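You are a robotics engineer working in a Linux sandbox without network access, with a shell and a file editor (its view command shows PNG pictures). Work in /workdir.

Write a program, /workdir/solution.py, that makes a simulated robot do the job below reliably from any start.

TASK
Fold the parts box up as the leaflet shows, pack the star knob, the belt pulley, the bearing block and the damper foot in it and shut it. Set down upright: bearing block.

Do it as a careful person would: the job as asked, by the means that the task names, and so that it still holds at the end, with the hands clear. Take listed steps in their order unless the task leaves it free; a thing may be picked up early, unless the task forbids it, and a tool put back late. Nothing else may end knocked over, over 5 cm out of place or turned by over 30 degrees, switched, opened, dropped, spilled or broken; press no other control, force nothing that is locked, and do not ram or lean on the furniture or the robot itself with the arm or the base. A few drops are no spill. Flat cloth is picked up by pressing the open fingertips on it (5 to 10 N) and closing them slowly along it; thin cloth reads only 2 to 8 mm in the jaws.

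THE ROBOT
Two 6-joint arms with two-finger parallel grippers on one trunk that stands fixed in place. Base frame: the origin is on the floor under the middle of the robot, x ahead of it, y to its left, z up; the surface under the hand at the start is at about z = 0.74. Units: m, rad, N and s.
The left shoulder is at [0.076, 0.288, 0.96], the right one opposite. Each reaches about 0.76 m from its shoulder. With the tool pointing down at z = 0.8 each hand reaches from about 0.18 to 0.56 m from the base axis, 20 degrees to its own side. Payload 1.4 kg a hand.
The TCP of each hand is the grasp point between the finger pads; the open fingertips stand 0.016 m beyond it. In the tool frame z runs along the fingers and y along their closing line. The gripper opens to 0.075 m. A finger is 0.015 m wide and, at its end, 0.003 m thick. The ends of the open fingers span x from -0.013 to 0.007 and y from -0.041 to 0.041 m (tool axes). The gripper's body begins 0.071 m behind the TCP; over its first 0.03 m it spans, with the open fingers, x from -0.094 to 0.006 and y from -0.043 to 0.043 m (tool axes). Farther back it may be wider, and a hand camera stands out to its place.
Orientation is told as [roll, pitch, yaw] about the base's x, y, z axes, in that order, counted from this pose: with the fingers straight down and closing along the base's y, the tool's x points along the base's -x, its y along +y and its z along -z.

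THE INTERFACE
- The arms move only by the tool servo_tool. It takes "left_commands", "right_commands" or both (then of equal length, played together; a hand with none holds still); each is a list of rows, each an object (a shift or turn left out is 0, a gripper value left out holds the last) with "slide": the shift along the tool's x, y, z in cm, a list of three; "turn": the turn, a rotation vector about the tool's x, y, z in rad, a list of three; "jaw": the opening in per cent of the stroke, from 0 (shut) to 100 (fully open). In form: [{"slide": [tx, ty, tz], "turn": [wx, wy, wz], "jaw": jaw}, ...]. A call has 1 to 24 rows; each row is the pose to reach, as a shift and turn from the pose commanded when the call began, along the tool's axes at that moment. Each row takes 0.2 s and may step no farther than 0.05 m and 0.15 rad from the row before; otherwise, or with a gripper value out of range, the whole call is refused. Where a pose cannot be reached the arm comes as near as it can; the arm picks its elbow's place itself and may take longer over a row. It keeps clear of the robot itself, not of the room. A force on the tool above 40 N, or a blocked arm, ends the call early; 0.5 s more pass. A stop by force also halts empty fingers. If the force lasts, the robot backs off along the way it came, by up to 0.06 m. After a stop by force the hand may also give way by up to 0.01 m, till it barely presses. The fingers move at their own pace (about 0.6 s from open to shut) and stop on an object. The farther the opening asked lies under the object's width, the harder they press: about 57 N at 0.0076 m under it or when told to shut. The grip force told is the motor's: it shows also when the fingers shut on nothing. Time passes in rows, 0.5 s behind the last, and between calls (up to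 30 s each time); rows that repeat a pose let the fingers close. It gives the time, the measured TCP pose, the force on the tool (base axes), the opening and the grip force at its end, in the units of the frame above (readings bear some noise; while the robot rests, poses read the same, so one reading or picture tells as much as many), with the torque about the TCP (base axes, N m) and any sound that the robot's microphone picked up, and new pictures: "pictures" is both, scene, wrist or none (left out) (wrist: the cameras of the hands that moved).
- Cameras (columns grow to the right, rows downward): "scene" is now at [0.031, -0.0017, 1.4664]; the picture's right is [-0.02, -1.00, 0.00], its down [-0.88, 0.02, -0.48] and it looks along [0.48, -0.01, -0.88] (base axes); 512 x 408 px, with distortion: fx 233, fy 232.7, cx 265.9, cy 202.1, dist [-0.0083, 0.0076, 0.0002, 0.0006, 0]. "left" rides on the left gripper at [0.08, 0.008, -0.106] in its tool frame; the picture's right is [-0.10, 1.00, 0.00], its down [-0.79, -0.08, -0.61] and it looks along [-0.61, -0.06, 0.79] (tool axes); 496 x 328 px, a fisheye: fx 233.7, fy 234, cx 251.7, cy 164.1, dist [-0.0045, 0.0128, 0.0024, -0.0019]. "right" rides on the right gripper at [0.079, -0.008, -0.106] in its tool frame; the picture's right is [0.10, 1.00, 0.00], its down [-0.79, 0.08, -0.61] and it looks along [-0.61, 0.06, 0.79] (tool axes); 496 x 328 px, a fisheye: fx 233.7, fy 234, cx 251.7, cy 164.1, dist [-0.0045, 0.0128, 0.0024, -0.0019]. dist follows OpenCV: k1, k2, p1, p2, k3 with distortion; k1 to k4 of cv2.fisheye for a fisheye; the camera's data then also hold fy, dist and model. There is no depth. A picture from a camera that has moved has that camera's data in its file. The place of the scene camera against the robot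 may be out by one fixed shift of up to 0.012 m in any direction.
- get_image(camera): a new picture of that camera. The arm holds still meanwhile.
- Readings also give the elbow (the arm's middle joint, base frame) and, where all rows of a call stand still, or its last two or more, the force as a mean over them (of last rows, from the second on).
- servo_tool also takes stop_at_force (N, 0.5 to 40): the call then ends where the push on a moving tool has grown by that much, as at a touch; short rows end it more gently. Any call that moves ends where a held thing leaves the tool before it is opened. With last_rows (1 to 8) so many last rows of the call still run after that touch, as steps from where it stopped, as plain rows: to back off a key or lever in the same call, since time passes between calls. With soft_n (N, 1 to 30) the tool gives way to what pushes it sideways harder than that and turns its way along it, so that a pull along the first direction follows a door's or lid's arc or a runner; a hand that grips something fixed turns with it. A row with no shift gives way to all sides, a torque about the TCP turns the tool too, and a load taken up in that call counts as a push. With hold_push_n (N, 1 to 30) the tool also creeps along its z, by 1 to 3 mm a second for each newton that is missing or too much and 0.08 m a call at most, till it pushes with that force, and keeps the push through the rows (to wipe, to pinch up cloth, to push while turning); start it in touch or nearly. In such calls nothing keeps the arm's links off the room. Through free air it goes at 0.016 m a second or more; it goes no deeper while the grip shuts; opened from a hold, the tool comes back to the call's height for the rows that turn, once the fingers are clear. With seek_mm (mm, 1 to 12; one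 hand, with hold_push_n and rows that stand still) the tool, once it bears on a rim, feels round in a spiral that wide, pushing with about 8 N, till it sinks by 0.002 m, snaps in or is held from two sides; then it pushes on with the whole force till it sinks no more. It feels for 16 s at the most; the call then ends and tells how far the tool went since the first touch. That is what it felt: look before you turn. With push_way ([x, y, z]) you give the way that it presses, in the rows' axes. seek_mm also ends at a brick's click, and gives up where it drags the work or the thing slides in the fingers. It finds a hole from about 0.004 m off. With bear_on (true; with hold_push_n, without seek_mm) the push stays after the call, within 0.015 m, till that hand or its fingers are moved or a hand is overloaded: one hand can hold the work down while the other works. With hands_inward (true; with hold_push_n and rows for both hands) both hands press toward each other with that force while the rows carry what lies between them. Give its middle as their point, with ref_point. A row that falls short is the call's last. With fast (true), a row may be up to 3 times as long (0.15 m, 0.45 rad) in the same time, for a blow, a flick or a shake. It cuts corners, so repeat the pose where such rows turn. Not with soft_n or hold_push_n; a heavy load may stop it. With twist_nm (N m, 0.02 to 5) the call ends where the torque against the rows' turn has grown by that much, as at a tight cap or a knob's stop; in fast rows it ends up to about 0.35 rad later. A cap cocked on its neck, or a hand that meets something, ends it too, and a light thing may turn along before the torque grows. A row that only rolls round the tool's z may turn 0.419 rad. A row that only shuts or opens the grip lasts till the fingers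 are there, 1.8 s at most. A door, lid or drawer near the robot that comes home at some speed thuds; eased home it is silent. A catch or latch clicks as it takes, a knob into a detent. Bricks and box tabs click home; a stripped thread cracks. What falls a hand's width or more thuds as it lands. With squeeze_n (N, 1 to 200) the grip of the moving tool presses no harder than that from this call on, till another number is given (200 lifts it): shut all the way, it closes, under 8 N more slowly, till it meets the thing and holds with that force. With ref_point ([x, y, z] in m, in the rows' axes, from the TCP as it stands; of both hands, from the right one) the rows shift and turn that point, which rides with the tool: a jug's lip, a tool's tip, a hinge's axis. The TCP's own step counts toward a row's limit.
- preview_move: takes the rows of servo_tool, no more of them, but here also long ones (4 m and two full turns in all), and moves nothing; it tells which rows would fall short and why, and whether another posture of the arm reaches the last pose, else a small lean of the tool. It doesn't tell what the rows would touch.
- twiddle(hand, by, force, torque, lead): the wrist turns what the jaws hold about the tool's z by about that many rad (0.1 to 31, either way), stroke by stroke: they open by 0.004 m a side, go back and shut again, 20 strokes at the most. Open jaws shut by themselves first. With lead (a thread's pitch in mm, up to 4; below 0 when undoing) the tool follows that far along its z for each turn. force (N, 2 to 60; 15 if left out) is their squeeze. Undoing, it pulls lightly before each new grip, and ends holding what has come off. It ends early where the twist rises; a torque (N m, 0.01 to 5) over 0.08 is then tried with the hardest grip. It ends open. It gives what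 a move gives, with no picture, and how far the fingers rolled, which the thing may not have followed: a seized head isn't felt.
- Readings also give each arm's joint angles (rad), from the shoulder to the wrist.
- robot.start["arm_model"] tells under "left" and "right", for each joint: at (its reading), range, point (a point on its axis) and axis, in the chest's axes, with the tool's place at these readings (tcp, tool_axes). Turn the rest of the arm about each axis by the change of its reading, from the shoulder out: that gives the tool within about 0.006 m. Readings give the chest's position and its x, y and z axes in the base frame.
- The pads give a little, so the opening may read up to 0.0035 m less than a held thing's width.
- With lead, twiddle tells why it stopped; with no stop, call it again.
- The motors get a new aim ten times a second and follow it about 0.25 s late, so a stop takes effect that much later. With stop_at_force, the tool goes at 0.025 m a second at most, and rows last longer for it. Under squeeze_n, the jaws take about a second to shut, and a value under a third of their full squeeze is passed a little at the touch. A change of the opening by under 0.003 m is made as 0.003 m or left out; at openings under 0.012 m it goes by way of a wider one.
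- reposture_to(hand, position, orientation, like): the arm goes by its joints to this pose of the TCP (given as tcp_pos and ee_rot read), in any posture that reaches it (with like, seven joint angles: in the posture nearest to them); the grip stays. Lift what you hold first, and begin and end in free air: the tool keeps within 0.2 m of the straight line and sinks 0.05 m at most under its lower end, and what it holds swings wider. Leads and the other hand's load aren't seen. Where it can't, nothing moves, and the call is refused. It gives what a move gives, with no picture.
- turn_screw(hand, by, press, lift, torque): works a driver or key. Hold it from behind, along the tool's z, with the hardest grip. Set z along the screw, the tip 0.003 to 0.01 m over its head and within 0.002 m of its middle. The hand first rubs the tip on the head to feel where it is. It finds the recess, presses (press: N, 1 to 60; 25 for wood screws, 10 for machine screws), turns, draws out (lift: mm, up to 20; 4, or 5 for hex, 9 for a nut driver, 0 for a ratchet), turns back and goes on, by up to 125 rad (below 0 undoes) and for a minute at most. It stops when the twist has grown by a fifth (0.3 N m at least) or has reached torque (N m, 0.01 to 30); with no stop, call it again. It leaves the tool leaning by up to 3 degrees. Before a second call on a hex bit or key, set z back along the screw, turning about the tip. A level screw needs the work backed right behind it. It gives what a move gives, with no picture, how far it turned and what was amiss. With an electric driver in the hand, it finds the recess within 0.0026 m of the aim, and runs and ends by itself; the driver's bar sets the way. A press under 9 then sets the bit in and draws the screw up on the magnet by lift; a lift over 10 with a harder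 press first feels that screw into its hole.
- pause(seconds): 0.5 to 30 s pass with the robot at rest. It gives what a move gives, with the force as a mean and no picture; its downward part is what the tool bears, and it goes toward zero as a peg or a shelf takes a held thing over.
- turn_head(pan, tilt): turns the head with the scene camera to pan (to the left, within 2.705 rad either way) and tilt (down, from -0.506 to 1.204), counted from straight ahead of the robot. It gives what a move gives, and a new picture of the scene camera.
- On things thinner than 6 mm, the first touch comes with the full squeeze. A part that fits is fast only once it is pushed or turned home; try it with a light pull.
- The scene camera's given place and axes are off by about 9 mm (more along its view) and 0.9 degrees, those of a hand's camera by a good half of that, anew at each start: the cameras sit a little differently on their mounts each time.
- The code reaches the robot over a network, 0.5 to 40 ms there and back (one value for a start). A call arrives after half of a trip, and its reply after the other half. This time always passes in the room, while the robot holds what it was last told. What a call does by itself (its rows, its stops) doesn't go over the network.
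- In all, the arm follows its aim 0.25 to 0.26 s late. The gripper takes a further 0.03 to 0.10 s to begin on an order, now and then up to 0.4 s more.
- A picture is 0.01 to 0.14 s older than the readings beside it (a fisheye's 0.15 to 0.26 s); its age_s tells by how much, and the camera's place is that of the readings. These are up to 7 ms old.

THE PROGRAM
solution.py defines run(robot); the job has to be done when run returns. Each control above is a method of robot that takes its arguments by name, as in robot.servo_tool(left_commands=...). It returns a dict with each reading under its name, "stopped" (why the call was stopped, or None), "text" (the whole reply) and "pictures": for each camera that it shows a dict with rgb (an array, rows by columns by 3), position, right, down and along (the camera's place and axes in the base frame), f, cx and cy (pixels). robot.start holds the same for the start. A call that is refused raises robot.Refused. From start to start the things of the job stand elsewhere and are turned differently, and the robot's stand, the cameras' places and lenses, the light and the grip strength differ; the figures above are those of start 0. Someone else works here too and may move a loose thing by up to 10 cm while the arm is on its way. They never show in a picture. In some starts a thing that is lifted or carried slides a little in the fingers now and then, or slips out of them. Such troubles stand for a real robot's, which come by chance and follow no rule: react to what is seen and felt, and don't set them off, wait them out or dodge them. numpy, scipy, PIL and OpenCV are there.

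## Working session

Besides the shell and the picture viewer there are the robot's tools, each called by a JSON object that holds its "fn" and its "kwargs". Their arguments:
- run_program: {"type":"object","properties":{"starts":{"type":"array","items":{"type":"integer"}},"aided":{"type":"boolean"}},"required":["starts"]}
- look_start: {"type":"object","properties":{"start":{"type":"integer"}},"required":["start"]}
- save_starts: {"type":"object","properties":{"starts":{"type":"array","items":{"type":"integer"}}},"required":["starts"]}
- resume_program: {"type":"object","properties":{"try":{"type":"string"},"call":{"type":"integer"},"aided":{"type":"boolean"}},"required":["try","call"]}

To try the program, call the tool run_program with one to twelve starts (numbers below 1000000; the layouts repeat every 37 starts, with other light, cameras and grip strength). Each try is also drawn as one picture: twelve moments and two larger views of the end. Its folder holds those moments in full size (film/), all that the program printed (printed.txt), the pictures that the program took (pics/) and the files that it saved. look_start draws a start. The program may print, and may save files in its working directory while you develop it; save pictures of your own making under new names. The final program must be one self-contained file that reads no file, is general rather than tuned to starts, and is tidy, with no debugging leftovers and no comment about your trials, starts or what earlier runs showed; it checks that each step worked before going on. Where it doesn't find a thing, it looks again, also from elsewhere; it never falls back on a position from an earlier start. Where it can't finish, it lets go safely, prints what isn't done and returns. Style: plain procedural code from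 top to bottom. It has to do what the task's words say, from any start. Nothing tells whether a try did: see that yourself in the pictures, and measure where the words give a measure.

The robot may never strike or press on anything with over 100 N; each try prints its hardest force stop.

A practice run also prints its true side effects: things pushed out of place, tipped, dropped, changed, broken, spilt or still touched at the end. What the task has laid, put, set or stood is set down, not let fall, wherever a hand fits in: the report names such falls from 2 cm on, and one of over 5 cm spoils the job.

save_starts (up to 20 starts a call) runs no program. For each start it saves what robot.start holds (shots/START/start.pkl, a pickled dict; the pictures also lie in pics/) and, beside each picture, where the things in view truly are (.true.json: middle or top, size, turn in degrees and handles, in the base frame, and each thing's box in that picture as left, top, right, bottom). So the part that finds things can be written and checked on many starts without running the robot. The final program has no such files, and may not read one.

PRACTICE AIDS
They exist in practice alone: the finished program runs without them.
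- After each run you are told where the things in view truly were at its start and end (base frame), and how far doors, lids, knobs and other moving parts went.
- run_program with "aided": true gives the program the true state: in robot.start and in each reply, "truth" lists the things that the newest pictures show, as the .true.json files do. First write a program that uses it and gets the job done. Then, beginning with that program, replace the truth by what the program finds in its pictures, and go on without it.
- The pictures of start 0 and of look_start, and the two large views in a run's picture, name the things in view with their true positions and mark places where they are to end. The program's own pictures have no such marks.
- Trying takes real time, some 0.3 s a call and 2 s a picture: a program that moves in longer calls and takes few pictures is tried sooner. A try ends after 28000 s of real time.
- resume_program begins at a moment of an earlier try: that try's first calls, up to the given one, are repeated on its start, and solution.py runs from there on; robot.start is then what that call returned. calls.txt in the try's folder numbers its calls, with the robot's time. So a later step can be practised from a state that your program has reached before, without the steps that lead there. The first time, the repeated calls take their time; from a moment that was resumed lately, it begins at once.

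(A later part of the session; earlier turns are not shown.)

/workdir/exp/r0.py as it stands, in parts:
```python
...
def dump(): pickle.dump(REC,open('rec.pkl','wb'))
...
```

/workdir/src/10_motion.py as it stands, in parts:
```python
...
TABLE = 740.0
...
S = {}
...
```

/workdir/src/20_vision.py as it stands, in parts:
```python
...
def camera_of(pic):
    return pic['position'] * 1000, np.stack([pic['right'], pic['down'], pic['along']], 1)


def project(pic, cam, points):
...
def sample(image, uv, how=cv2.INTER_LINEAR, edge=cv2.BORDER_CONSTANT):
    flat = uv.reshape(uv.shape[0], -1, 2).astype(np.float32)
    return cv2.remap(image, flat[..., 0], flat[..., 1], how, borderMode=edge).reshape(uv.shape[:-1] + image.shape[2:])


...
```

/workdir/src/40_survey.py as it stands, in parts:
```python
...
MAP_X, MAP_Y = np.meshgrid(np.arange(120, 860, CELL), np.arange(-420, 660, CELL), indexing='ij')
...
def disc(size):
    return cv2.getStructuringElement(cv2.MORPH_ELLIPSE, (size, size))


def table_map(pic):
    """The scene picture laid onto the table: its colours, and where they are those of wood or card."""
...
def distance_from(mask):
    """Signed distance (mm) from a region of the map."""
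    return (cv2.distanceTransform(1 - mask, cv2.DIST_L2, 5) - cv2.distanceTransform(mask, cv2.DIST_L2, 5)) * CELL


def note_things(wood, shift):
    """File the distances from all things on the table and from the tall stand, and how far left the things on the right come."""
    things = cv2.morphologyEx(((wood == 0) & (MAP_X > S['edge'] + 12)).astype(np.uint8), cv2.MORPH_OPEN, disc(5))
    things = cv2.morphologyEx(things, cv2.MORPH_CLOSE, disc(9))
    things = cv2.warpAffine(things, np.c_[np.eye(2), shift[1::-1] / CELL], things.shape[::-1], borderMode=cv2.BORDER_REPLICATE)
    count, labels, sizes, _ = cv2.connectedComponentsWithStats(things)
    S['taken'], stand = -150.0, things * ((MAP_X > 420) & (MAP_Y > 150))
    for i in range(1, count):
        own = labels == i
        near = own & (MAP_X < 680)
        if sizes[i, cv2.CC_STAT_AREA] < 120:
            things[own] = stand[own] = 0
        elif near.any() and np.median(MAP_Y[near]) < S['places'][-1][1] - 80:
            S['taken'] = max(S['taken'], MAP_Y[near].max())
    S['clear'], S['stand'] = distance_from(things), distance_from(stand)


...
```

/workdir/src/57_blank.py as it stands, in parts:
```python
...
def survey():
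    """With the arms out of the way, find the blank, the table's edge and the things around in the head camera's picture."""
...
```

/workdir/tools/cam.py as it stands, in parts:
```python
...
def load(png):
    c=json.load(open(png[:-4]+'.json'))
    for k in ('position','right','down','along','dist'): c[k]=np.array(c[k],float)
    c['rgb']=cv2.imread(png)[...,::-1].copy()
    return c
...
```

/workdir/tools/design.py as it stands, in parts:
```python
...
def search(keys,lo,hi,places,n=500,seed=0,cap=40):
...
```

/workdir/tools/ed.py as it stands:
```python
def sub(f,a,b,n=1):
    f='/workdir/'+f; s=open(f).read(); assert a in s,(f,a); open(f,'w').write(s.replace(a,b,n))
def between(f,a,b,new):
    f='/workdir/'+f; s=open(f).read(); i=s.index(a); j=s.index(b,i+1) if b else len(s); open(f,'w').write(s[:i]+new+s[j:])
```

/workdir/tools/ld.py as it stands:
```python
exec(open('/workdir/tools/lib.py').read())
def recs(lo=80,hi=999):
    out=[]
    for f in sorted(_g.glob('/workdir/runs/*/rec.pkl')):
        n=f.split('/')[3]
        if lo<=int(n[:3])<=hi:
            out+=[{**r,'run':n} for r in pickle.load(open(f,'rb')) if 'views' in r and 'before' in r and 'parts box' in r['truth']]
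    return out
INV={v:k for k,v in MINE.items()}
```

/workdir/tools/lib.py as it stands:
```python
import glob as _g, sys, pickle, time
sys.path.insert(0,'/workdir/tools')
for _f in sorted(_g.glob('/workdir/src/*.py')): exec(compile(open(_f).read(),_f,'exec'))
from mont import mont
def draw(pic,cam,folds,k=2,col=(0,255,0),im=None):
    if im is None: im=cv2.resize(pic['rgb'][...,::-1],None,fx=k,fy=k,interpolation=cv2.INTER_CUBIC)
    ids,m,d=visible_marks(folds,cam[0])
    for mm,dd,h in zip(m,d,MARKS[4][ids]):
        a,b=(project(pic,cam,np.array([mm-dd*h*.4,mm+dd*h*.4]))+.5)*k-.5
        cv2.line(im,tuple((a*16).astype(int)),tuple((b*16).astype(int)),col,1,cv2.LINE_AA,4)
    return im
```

View /workdir/v/q1.png

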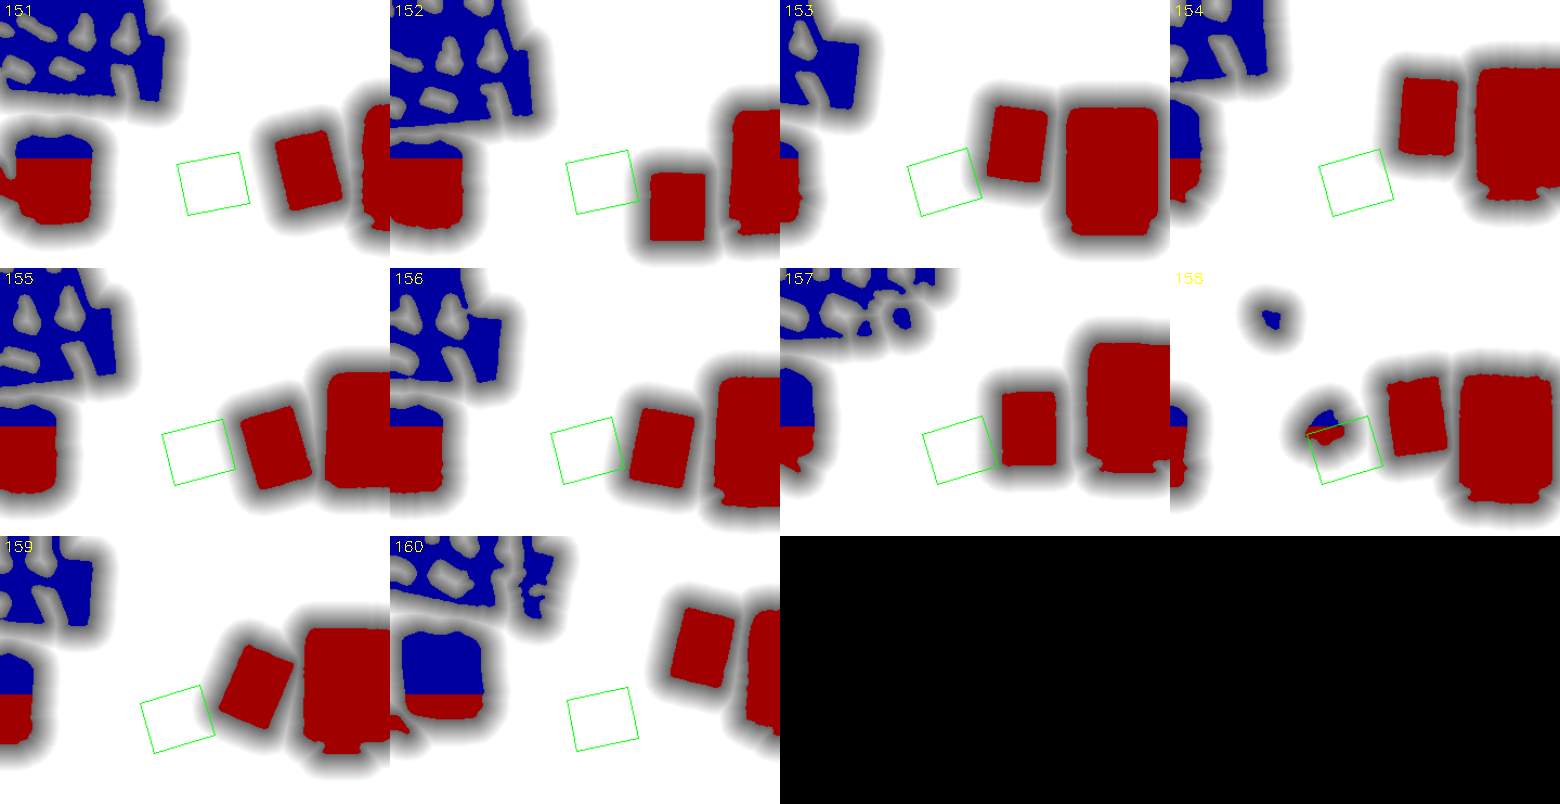

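```bash
cd /workdir && sed -n 1,59p src/40_survey.py; sed -n '/^def locate_blank/,/^def /p' src/57_blank.py; sed -n 128,164p src/57_blank.py
```

```text
# ---------------------------------------------------------------- the table from above

CELL = 3.0
MAP_X, MAP_Y = np.meshgrid(np.arange(120, 860, CELL), np.arange(-420, 660, CELL), indexing='ij')


def outline_points(step):
    """Points along the outlines of all panels of the flat blank."""
    sides = [(a, b) for _, _, _, o in PANELS.values() for a, b in zip(np.array(o), np.roll(o, -1, 0))]
    return np.vstack([np.linspace(a, b, int(norm(b - a) / step) + 1, endpoint=False) for a, b in sides])


def colours(rgb):
    """Redness, yellowness and brightness, all as logarithms."""
    r, g, b = np.moveaxis(np.log(rgb.astype(np.float32) + 3), -1, 0)
    return r - g, g - b, (r + g + b) / 3


def disc(size):
    return cv2.getStructuringElement(cv2.MORPH_ELLIPSE, (size, size))


def table_map(pic):
    """The scene picture laid onto the table: its colours, and where they are those of wood or card."""
    top = sample(cv2.GaussianBlur(pic['rgb'].astype(np.float32), (0, 0), 0.6),
                 project(pic, camera_of(pic), np.stack([MAP_X, MAP_Y, 0 * MAP_X + TABLE], -1)))
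    red, yellow, light = colours(top)
    middle = (abs(MAP_X - 520) < 170) & (abs(MAP_Y - 100) < 150)
    red, yellow, light = [c - np.median(c[middle]) for c in (red, yellow, light)]
    wood = (abs(red) < 0.11) & (abs(yellow) < 0.2) & (light > -0.6)
    return red, yellow, light, cv2.morphologyEx(wood.astype(np.uint8), cv2.MORPH_OPEN, disc(3))


def find_table_edge(light):
    """The x of the table's near edge, or of where the robot's plate hides it."""
    profile = np.median(light[:, (MAP_Y[0] > -200) & (MAP_Y[0] < 450)], axis=1)
    rise = profile[3:] - profile[:-3]
    steep = np.nonzero((rise > 0.2) & (MAP_X[3:, 0] < 400))[0]
    return MAP_X[steep[-1] + 1, 0] if len(steep) else 190.0


def find_blank(red, yellow, light, wood):
    """Match the flat blank's outline (card is yellower than wood) and creases. Gives its place and the match's lead."""
    inner = cv2.erode(wood, disc(5)).astype(np.float32)
    tint = (yellow - 1.5 * red) * inner
    tint = np.clip(tint - cv2.GaussianBlur(tint, (0, 0), 25) / (cv2.GaussianBlur(inner, (0, 0), 25) + 1e-3), -0.05, 0.05) * inner
    soft = cv2.GaussianBlur(light, (0, 0), 0.8)
    layers = np.dstack([tint, soft, inner])
    cell = lambda points: np.round((np.array(points)[..., 1::-1] + [195, 159]) / CELL * 16).astype(np.int32)
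    shape, lines = np.zeros((107, 170), np.float32), np.zeros((2, 107, 170), np.float32)
    for _, _, _, outline in PANELS.values():
        cv2.fillPoly(shape, [cell(outline)], 1, shift=4)
    for _, kind, middle, way, half in zip(*MARKS):
        if kind in ('crease', 'slot'):
            cv2.line(lines[int(abs(way[1]) > 0.5)], *[tuple(cell(middle + way * half * s).tolist()) for s in (1, -1)], 1, 1, shift=4)
    rim = cv2.GaussianBlur(shape, (0, 0), 1) - cv2.GaussianBlur(shape, (0, 0), 6)
    lines = [cv2.GaussianBlur(t, (0, 0), 0.9) for t in lines]
def locate_blank():
    """Find the blank and learn both arms' errors roughly."""
    for _ in range(3):
        S['views'].clear()
        place, wood = survey()
        if study_blank('left', 3) >= 2 and study_blank('right', 3) >= 2:
            shift = np.clip(S['places'][-1] - place, -30, 30)
            note_things(wood, shift)
            S['edge'], S['gaze shift'] = S['edge'] + shift[0], vec(*shift[:2], 0)
            return
    raise Trouble('the blank was not found')


def pressing_turn(hand, point):
        return (ample if ample > 1 else min(tight, 3)), ample > 1, apart[:, 1].mean()

    pair = max([(a, b) for a in range(8) for b in range(8)], key=lambda pair: (reach(pair)[0] * (1 if max(pair) < 6 else 0.5), reach(pair)))
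    count = reach(pair)[0]
    if count < 2:
        raise Trouble('the blank cannot be reached with both hands')
    ways = {hand: pressing(hand, tracks[i][:count]) for hand, i in zip(('left', 'right'), pair)}
    travel(70, **{hand: way[0] for hand, way in ways.items()})
    move(**ways, step=12)
    S['places'].append(path[count - 1])


def flat_place():
    """The work place for the flat blank, shifted a little where something stands in the way."""
    shifts = [vec(x, y, yaw) for x in (0, 10) for y in (0, 10) for yaw in (0, -3, -6)]
    clear = [on_map(S['clear'], (c + np.insert(outline_points(30), 2, 0, 1) @ B.T)[None]).min() for c, B in map(box_frame, work_place('flat') + shifts)]
    return work_place('flat') + shifts[np.argmax(np.minimum(clear, 10) - np.abs(shifts) @ [0.2, 0.2, 1])]


def place_blank():
    """Draw the blank to where both hands can work on it, and calibrate the arms there."""
    for _ in range(7):
        goal = flat_place()
        if norm(S['places'][-1][:2] - goal[:2]) < 10 and abs(wrap(S['places'][-1][2] - goal[2])) < 4:
            break
        try:
            drag_blank(plan_path(S['places'][-1], goal))
        except Halted:
            let_go()
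            locate_blank()
        if not study_blank('left', 2):
            locate_blank()
    rough = len(S['views'])
    if study_blank('right', 8) < 5 or study_blank('left', 8) < 5:
        raise Trouble('the arms could not be calibrated on the blank')
    del S['views'][:rough]
    calibrate()
```

```bash
cd /workdir && sed -n '/^def survey(/,/^def /p' src/*.py; cat > tools/q10.py <<'E'
exec(open('/workdir/tools/ld.py').read())
out=[]
for f in sorted(_g.glob('/workdir/runs/*/rec.pkl')):
    n=f.split('/')[3]
    if int(n[:3])<104: continue
    R=pickle.load(open(f,'rb'))
    sc=[r for r in R if r['tag']=='scene' and r['calls']<30]; st=[r for r in R if 'state' in r]
    if sc and st and not any(o['start']==n[9:] for o in out):
        out.append(dict(start=n[9:],pic=sc[-1]['pic'],truth=sc[-1]['truth'],places=st[0]['state']['places'],edge=st[0]['state']['edge'],shift=st[0]['state']['gaze shift'],stand=st[0]['state']['stand']<=0,things=st[0]['state']['clear']<=0))
pickle.dump(out,open('/workdir/v/scenes.pkl','wb')); print(len(out))
for o in out:
    t=o['truth'].get('box leaflet'); c=o['places'][0]
    a=(o['stand']&(MAP_X>560)).sum()
    m=o['things']&(np.hypot(MAP_X-c[0],MAP_Y-c[1])<110)
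    if a<4000 or m.any(): print(o['start'],'stand cells',a,'false',m.sum(),t and t['centre'],t and t.get('size'))
E
python tools/q10.py
```

```text
def survey():
    """With the arms out of the way, find the blank, the table's edge and the things around in the head camera's picture."""
    park(*SIDE)
    best = None
    for pan, tilt in ((0.2, 1.05), (0.4, 1.15), (0.05, 0.95)):
        layers = table_map(call('turn_head', pan=pan, tilt=tilt)['pictures']['scene'])
        place, lead = find_blank(*layers)
        if best is None or lead > best[0]:
            best = lead, place, layers, (pan, tilt)
        if lead > 1.25:
            break
    _, place, layers, S['gaze'] = best
    S['places'].append(place.copy())
    S['edge'] = find_table_edge(layers[2])
    note_things(layers[3], np.zeros(2))
    return place, layers[3]


def toward_shoulder(hand, point, by):
82
77 stand cells 1227 false 0 None None
100 stand cells 253 false 0 None None
104 stand cells 2773 false 0 None None
109 stand cells 1139 false 0 None None
89 stand cells 3590 false 0 None None
94 stand cells 3123 false 0 None None
97 stand cells 1917 false 0 None None
102 stand cells 3215 false 0 None None
116 stand cells 3193 false 0 None None
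117 stand cells 3886 false 0 None None
124 stand cells 3979 false 0 None None
131 stand cells 3635 false 0 None None
137 stand cells 2618 false 0 None None
139 stand cells 1341 false 0 None None
141 stand cells 2734 false 0 None None
157 stand cells 3913 false 0 None None
158 stand cells 216 false 738 None None
159 stand cells 3950 false 0 None None
```

```bash
cd /workdir && cat > tools/q11.py <<'E'
exec(open('/workdir/tools/ld.py').read())
O={o['start']:o for o in pickle.load(open('/workdir/v/scenes.pkl','rb'))}
rows=[]
for s in sys.argv[1:]:
    o=O[s]; pic=o['pic']
    top=sample(pic['rgb'].astype(np.float32),project(pic,camera_of(pic),np.stack([MAP_X,MAP_Y,0*MAP_X+TABLE],-1))).clip(0,255).astype(np.uint8)[...,::-1]
    red,yel,light,wood=table_map(pic)[:4]
    g=lambda a:np.dstack([np.clip(a,0,255).astype(np.uint8)]*3)
    rows.append(np.hstack([x[::-1,::-1] for x in (top,g(red*600+128),g(yel*400+128),g(wood*255))]))
cv2.imwrite('/workdir/v/q1.png',np.vstack(rows))
E
python tools/q11.py 158 100 109 77 139
```

```text
(no output)
```

View /workdir/v/q1.png

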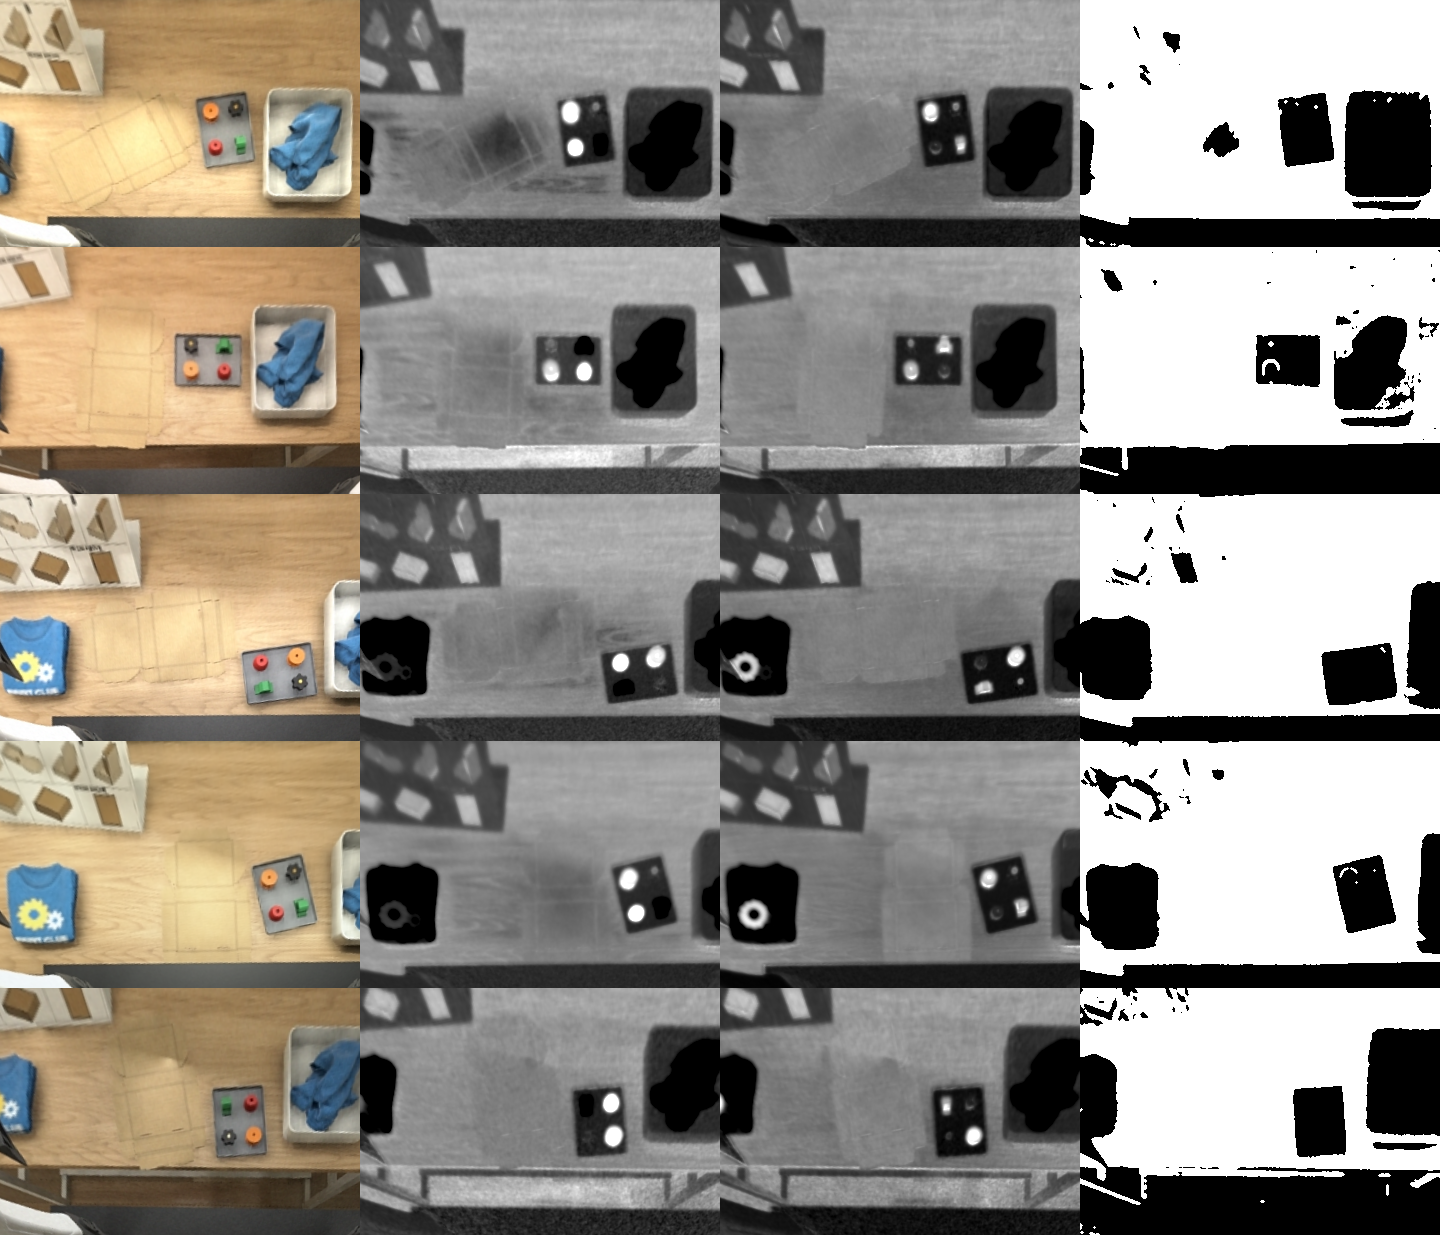

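```bash
cd /workdir && cat > tools/q12.py <<'E'
exec(open('/workdir/tools/ld.py').read())
O=pickle.load(open('/workdir/v/scenes.pkl','rb'))
rows=[]
for o in O:
    red,yel,light,wood=table_map(o['pic'])
    # sure wood: not near anything clearly different
    diff=((yel<-0.12)|(light<-0.6)|(abs(red)>0.25)).astype(np.uint8)
    diff=cv2.morphologyEx(cv2.morphologyEx(diff,cv2.MORPH_OPEN,disc(7)),cv2.MORPH_CLOSE,disc(25))
    sure=(distance_from(diff)>15)&(MAP_X>o['edge']+20)&(MAP_X<760)&(MAP_Y>-300)&(MAP_Y<560)
    st=(MAP_X>600)&(MAP_Y>330)
    ys=cv2.blur(yel,(3,3)); rs=cv2.blur(red,(3,3))
    rows.append((int(o['start']),*np.percentile(ys[sure],[.1,99.9]),*np.percentile(rs[sure],[.1,99.9]),np.percentile(ys[st],10),np.percentile(ys[st],25)))
A=np.array(rows); np.set_printoptions(precision=2)
print('cols: wood yel lo hi, red lo hi, stand yel p10 p25')
for i in range(1,7): print(i,np.percentile(A[:,i],[0,5,50,95,100]),A[A[:,i].argmin(),0],A[A[:,i].argmax(),0])
print(A[np.argsort(A[:,1])[:6]]); print(A[np.argsort(-A[:,5])[:6]])
E
python tools/q12.py
```

```text
cols: wood yel lo hi, red lo hi, stand yel p10 p25
1 [-0.12 -0.12 -0.09 -0.07 -0.07] 105.0 83.0
2 [0.04 0.05 0.07 0.14 0.16] 89.0 120.0
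3 [-0.13 -0.06 -0.03 -0.01 -0.01] 158.0 74.0
4 [0.05 0.05 0.07 0.09 0.11] 102.0 100.0
5 [-0.26 -0.25 -0.23 -0.19 -0.17] 86.0 100.0
6 [-0.25 -0.24 -0.22 -0.18 -0.15] 88.0 100.0
[[105.    -0.12   0.05  -0.03   0.07  -0.24  -0.23]
 [132.    -0.12   0.06  -0.03   0.08  -0.24  -0.23]
 [ 92.    -0.12   0.05  -0.03   0.07  -0.24  -0.24]
 [133.    -0.12   0.07  -0.05   0.06  -0.24  -0.22]
 [127.    -0.12   0.04  -0.02   0.06  -0.25  -0.24]
 [119.    -0.12   0.05  -0.02   0.07  -0.24  -0.24]]
[[100.    -0.08   0.1   -0.04   0.11  -0.17  -0.15]
 [158.    -0.08   0.11  -0.13   0.09  -0.18  -0.17]
 [109.    -0.07   0.1   -0.06   0.1   -0.19  -0.18]
 [141.    -0.1    0.09  -0.07   0.05  -0.19  -0.18]
 [ 77.    -0.08   0.09  -0.06   0.07  -0.19  -0.18]
 [139.    -0.07   0.09  -0.02   0.06  -0.19  -0.18]]
```

```bash
cd /workdir && cat > /tmp/e.py <<'E'
exec(open('/workdir/tools/ed.py').read())
f='src/40_survey.py'
sub(f,"def note_things(wood, shift):","def note_things(red, yellow, light, _, shift):")
sub(f,"""    things = cv2.morphologyEx(((wood == 0) & (MAP_X > S['edge'] + 12)).astype(np.uint8), cv2.MORPH_OPEN, disc(5))
""","""    white = np.median(np.r_[yellow[(abs(yellow + 0.22) < 0.1) & (light > -0.5)], -0.23])
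    things = (yellow < 0.68 * white) | (yellow > 0.22) | (abs(red) > 0.2) | (light < -0.6)
    things = cv2.morphologyEx((things & (MAP_X > S['edge'] + 12)).astype(np.uint8), cv2.MORPH_CLOSE, disc(2))
    things = cv2.morphologyEx(things, cv2.MORPH_OPEN, disc(5))
""".replace("cv2.morphologyEx((things & (MAP_X > S['edge'] + 12)).astype(np.uint8), cv2.MORPH_CLOSE, disc(2))\n    things = cv2.morphologyEx(things, cv2.MORPH_OPEN","cv2.morphologyEx((things & (MAP_X > S['edge'] + 12)).astype(np.uint8), cv2.MORPH_OPEN"))
f='src/57_blank.py'
sub(f,"note_things(layers[3], np.zeros(2))\n    return place, layers[3]","note_things(*layers, np.zeros(2))\n    return place, layers")
sub(f,"place, wood = survey()","place, layers = survey()")
sub(f,"note_things(wood, shift)","note_things(*layers, shift)")
E
python /tmp/e.py; cat > tools/q13.py <<'E'
exec(open('/workdir/tools/ld.py').read())
O=pickle.load(open('/workdir/v/scenes.pkl','rb')); ims=[]; D=[]
for o in O:
    L=table_map(o['pic']); S['edge']=o['edge']-o['shift'][0]; S['places']=[o['places'][0]]
    note_things(*L,o['shift']); new=S['clear']<=0
    # old 'taken'
    n,lab=cv2.connectedComponents(o['things'].astype(np.uint8)); old=-150
    for i in range(1,n):
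        near=(lab==i)&(MAP_X<680)
        if near.any() and np.median(MAP_Y[near])<S['places'][-1][1]-80: old=max(old,MAP_Y[near].max())
    D.append((o['start'],S['taken']-old))
    im=np.full(new.shape+(3,),255,np.uint8); im[new&o['things']]=(90,90,90); im[new&~o['things']]=(0,160,0); im[~new&o['things']]=(0,0,255)
    im=cv2.resize(im[::-1,::-1],(156,107),interpolation=cv2.INTER_AREA); cv2.putText(im,o['start'],(60,12),0,.4,(255,0,0)); cv2.rectangle(im,(0,0),(155,106),0); ims.append(im)
print([d for d in D if abs(d[1])>3], np.mean([d[1] for d in D]))
while len(ims)%10: ims.append(0*ims[0])
cv2.imwrite('/workdir/v/q1.png',np.vstack([np.hstack(ims[i:i+10]) for i in range(0,len(ims),10)]))
E
python tools/q13.py
```

```text
[('82', np.float64(6.0)), ('100', np.float64(6.0)), ('109', np.float64(9.0)), ('89', np.float64(6.0)), ('116', np.float64(6.0)), ('124', np.float64(6.0)), ('125', np.float64(6.0)), ('128', np.float64(6.0)), ('146', np.float64(9.0)), ('156', np.float64(6.0)), ('157', np.float64(6.0))] 3.0
```

View /workdir/v/q1.png

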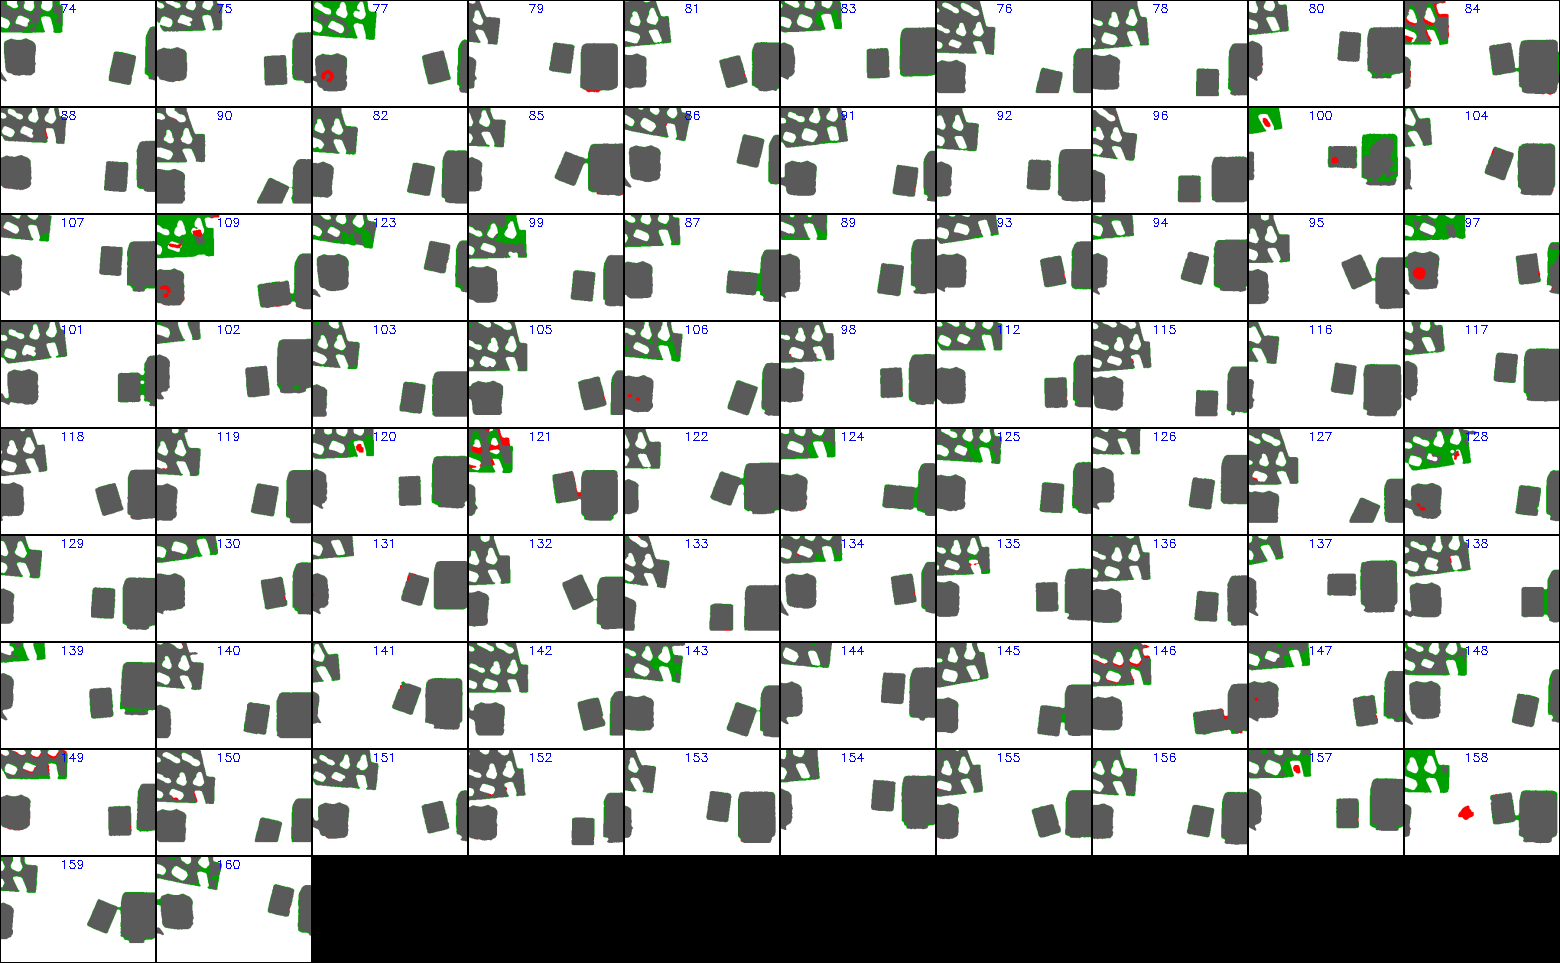

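```bash
cd /workdir && cat > tools/q14.py <<'E'
exec(open('/workdir/tools/ld.py').read())
O=pickle.load(open('/workdir/v/scenes.pkl','rb')); D=[]
for o in O:
    L=table_map(o['pic']); S['edge']=o['edge']-o['shift'][0]; S['places']=[o['places'][0]]
    note_things(*L,o['shift'])
    f=sorted(_g.glob('/workdir/runs/1*_start%s/printed.txt'%o['start'])); m=[re.search(r'taken (-?\d+)',open(x).read()) for x in f]; m=[x for x in m if x]
    if m: D.append(S['taken']-int(m[0][1]))
print(np.unique(D,return_counts=True))
E
python tools/q14.py
```

```text
(array([0., 3., 6., 9.]), array([13, 58,  9,  2]))
```

```bash
cd /workdir && grep -n "'taken'" src/*.py | cut -c1-120; awk '$1>=236 && $1<=250 || $1>=327 && $1<=338 || $1>=346 && $1<=367' runs/136_start160/trace.txt | grep -v "settle\|snap" | cut -c1-170; grep -l "left the tool" runs/1[1-3]*/printed.txt; grep -l "slipped from" runs/1[1-3]*/printed.txt
```

```text
src/40_survey.py:87:    S['taken'], stand = -150.0, things * ((MAP_X > 420) & (MAP_Y > 150))
src/40_survey.py:94:            S['taken'] = max(S['taken'], MAP_Y[near].max())
src/60_fold.py:349:    y = max(S['taken'] + beside, 70)
src/70_pack.py:131:    points = [np.mean(loose, 0) - [30, 0, 0]] * bool(loose) + [S['places'][-1]] + [vec(x, S['taken'] 
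236 travel<park:3 L[-420,-55,204] e0,0,-0 F2,-2,-1 g74 R[500,-248,204] e1,-2,0 F-1,-1,-2 g75     
237 survey_parts:14     
237 see bearing block 0.64 [-4.1 -0.6] -12
237 see damper foot 0.86 [-6.2  3. ] 
237 see belt pulley 0.73 [-6.9  3.2] 
237 see star knob 0.98 [-5.9  1.8] 
238 pass_lid:13 R[258,101,82] e-1,2,-0 F-1,1,0 g62     
240 see star knob 1.00 [ 0.2 -1.1] 
241 take_part:18 R[263,106,36] e2,-2,-0 F1,-2,1 g62     
243 see star knob 1.00 [-0.3 -2.1] 
244 take_part:23 R[263,106,13] e0,1,1 F1,-1,1 g54     
245 jaws<take_part:24 R[263,106,13] e0,1,-0 F1,-1,1 g43     
245 plan star knob [ 35.   2. 120. -20. 315. -20.] [('star knob', 'right', -20)]
246 pack_part:6 R[263,106,72] e1,0,0 F0,1,-2 g43     
247 pass_lid:13 R[-7,-10,71] e0,0,1 F-3,5,-2 g43     
248 pass_lid:13 R[-43,-26,72] e-1,0,0 F0,-1,1 g28    STOP stopped in row 4 (right hand): the held thing left the tool; the comma 
249 jaws<let_go:6 L[-420,-55,204] e0,0,-0 F2,-1,-1 g74 R[-45,-26,72] e-1,0,1 F0,-2,-1 g28     
250 let_go:9 R[-31,-17,145] e0,-1,1 F-2,3,-0 g28     
327 pass_lid:13 R[361,161,81] e0,-3,-2 F0,0,1 g61     
329 see damper foot 0.96 [-4.6 -2.4] 
330 take_part:18 R[367,162,35] e0,1,0 F0,-1,2 g61     
332 see damper foot 0.96 [-5.1 -3.9] 
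333 take_part:23 R[367,162,12] e-1,-1,1 F0,0,1 g53     
334 jaws<take_part:24 R[367,162,12] e1,1,2 F-1,1,5 g40     
334 plan damper foot [ 39.   1. 345.  28.   0.  28.] [('damper foot', 'right', 28)]
335 pack_part:6 R[367,162,71] e-1,1,-16 F1,1,-2 g21    STOP stopped in row 3 (right hand): the held thing left the tool; the comma 
336 jaws<let_go:6 L[-421,-56,203] e0,0,-0 F2,0,-1 g75 R[366,163,55] e0,0,1 F-1,-1,-1 g21     
337 let_go:9 R[355,143,126] e1,0,0 F1,0,-0 g21     
338 anchor:4     
346 travel<park:3 L[-420,-57,204] e1,0,-0 F1,-2,-1 g75 R[501,-247,204] e-1,-1,-1 F-1,0,-0 g75     
347 survey_parts:14     
347 see damper foot 0.88 [-5.   2.8] 
348 pass_lid:13 R[363,168,81] e1,-1,1 F-1,0,2 g61     
350 see damper foot 0.96 [-4.7 -2.1] 
351 take_part:18 R[368,167,35] e0,0,-1 F0,0,0 g61     
353 see damper foot 0.94 [-6.  -3.2] 
354 take_part:23 R[368,167,12] e-1,0,-0 F0,2,-0 g52     
355 jaws<take_part:24 R[368,167,12] e0,1,-1 F0,0,2 g40     
355 plan damper foot [ 38.   1. 345.  36.   0.  36.] [('damper foot', 'right', 36)]
356 pack_part:6 R[368,167,71] e-1,0,0 F1,4,-2 g40     
357 pass_lid:13 R[41,29,71] e-2,-2,0 F2,-2,-0 g40     
359 glance 0.53 [-1.8  1.2 -0.4]
360 pack_part:15 R[41,29,22] e1,0,-1 F-1,1,1 g40     
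362 pack_part:17 R[41,29,11] e0,2,3 F2,-4,5 g40     
363 jaws<pack_part:22 R[41,29,11] e-1,2,3 F1,-1,1 g51     
364 pack_part:23 R[41,29,81] e-1,2,1 F1,1,-2 g51     
365 jaws<pack_part:24 R[41,29,81] e-2,2,1 F-1,2,-0 g75     
367 see damper foot 0.78 [10.5  1.7] 
runs/112_start91/printed.txt
runs/130_start134/printed.txt
runs/136_start160/printed.txt
```

```bash
cd /workdir; ls; wc -l src/*; cat tools/final.sh; cat tools/b.sh
```

```text
__pycache__
exp
old
pics
runs
shots
solution.py
src
start0
tools
v
   248 src/10_motion.py
   246 src/20_vision.py
    98 src/30_calib.py
   115 src/40_survey.py
   156 src/50_hands.py
   187 src/54_see.py
    53 src/55_look.py
   164 src/57_blank.py
   351 src/60_fold.py
   321 src/70_pack.py
   128 src/80_shut.py
   102 src/85_run.py
    24 src/90_dev.py
  2193 total
#!/bin/bash
cd /workdir; cat $(ls src/*.py | grep -v 90_dev) > solution.py; python -m py_compile solution.py; wc solution.py
#!/bin/bash
cd /workdir; f=""; for x in "$@"; do f="$f exp/$x.py"; done; cat src/*.py $f > solution.py; python -m py_compile solution.py
```

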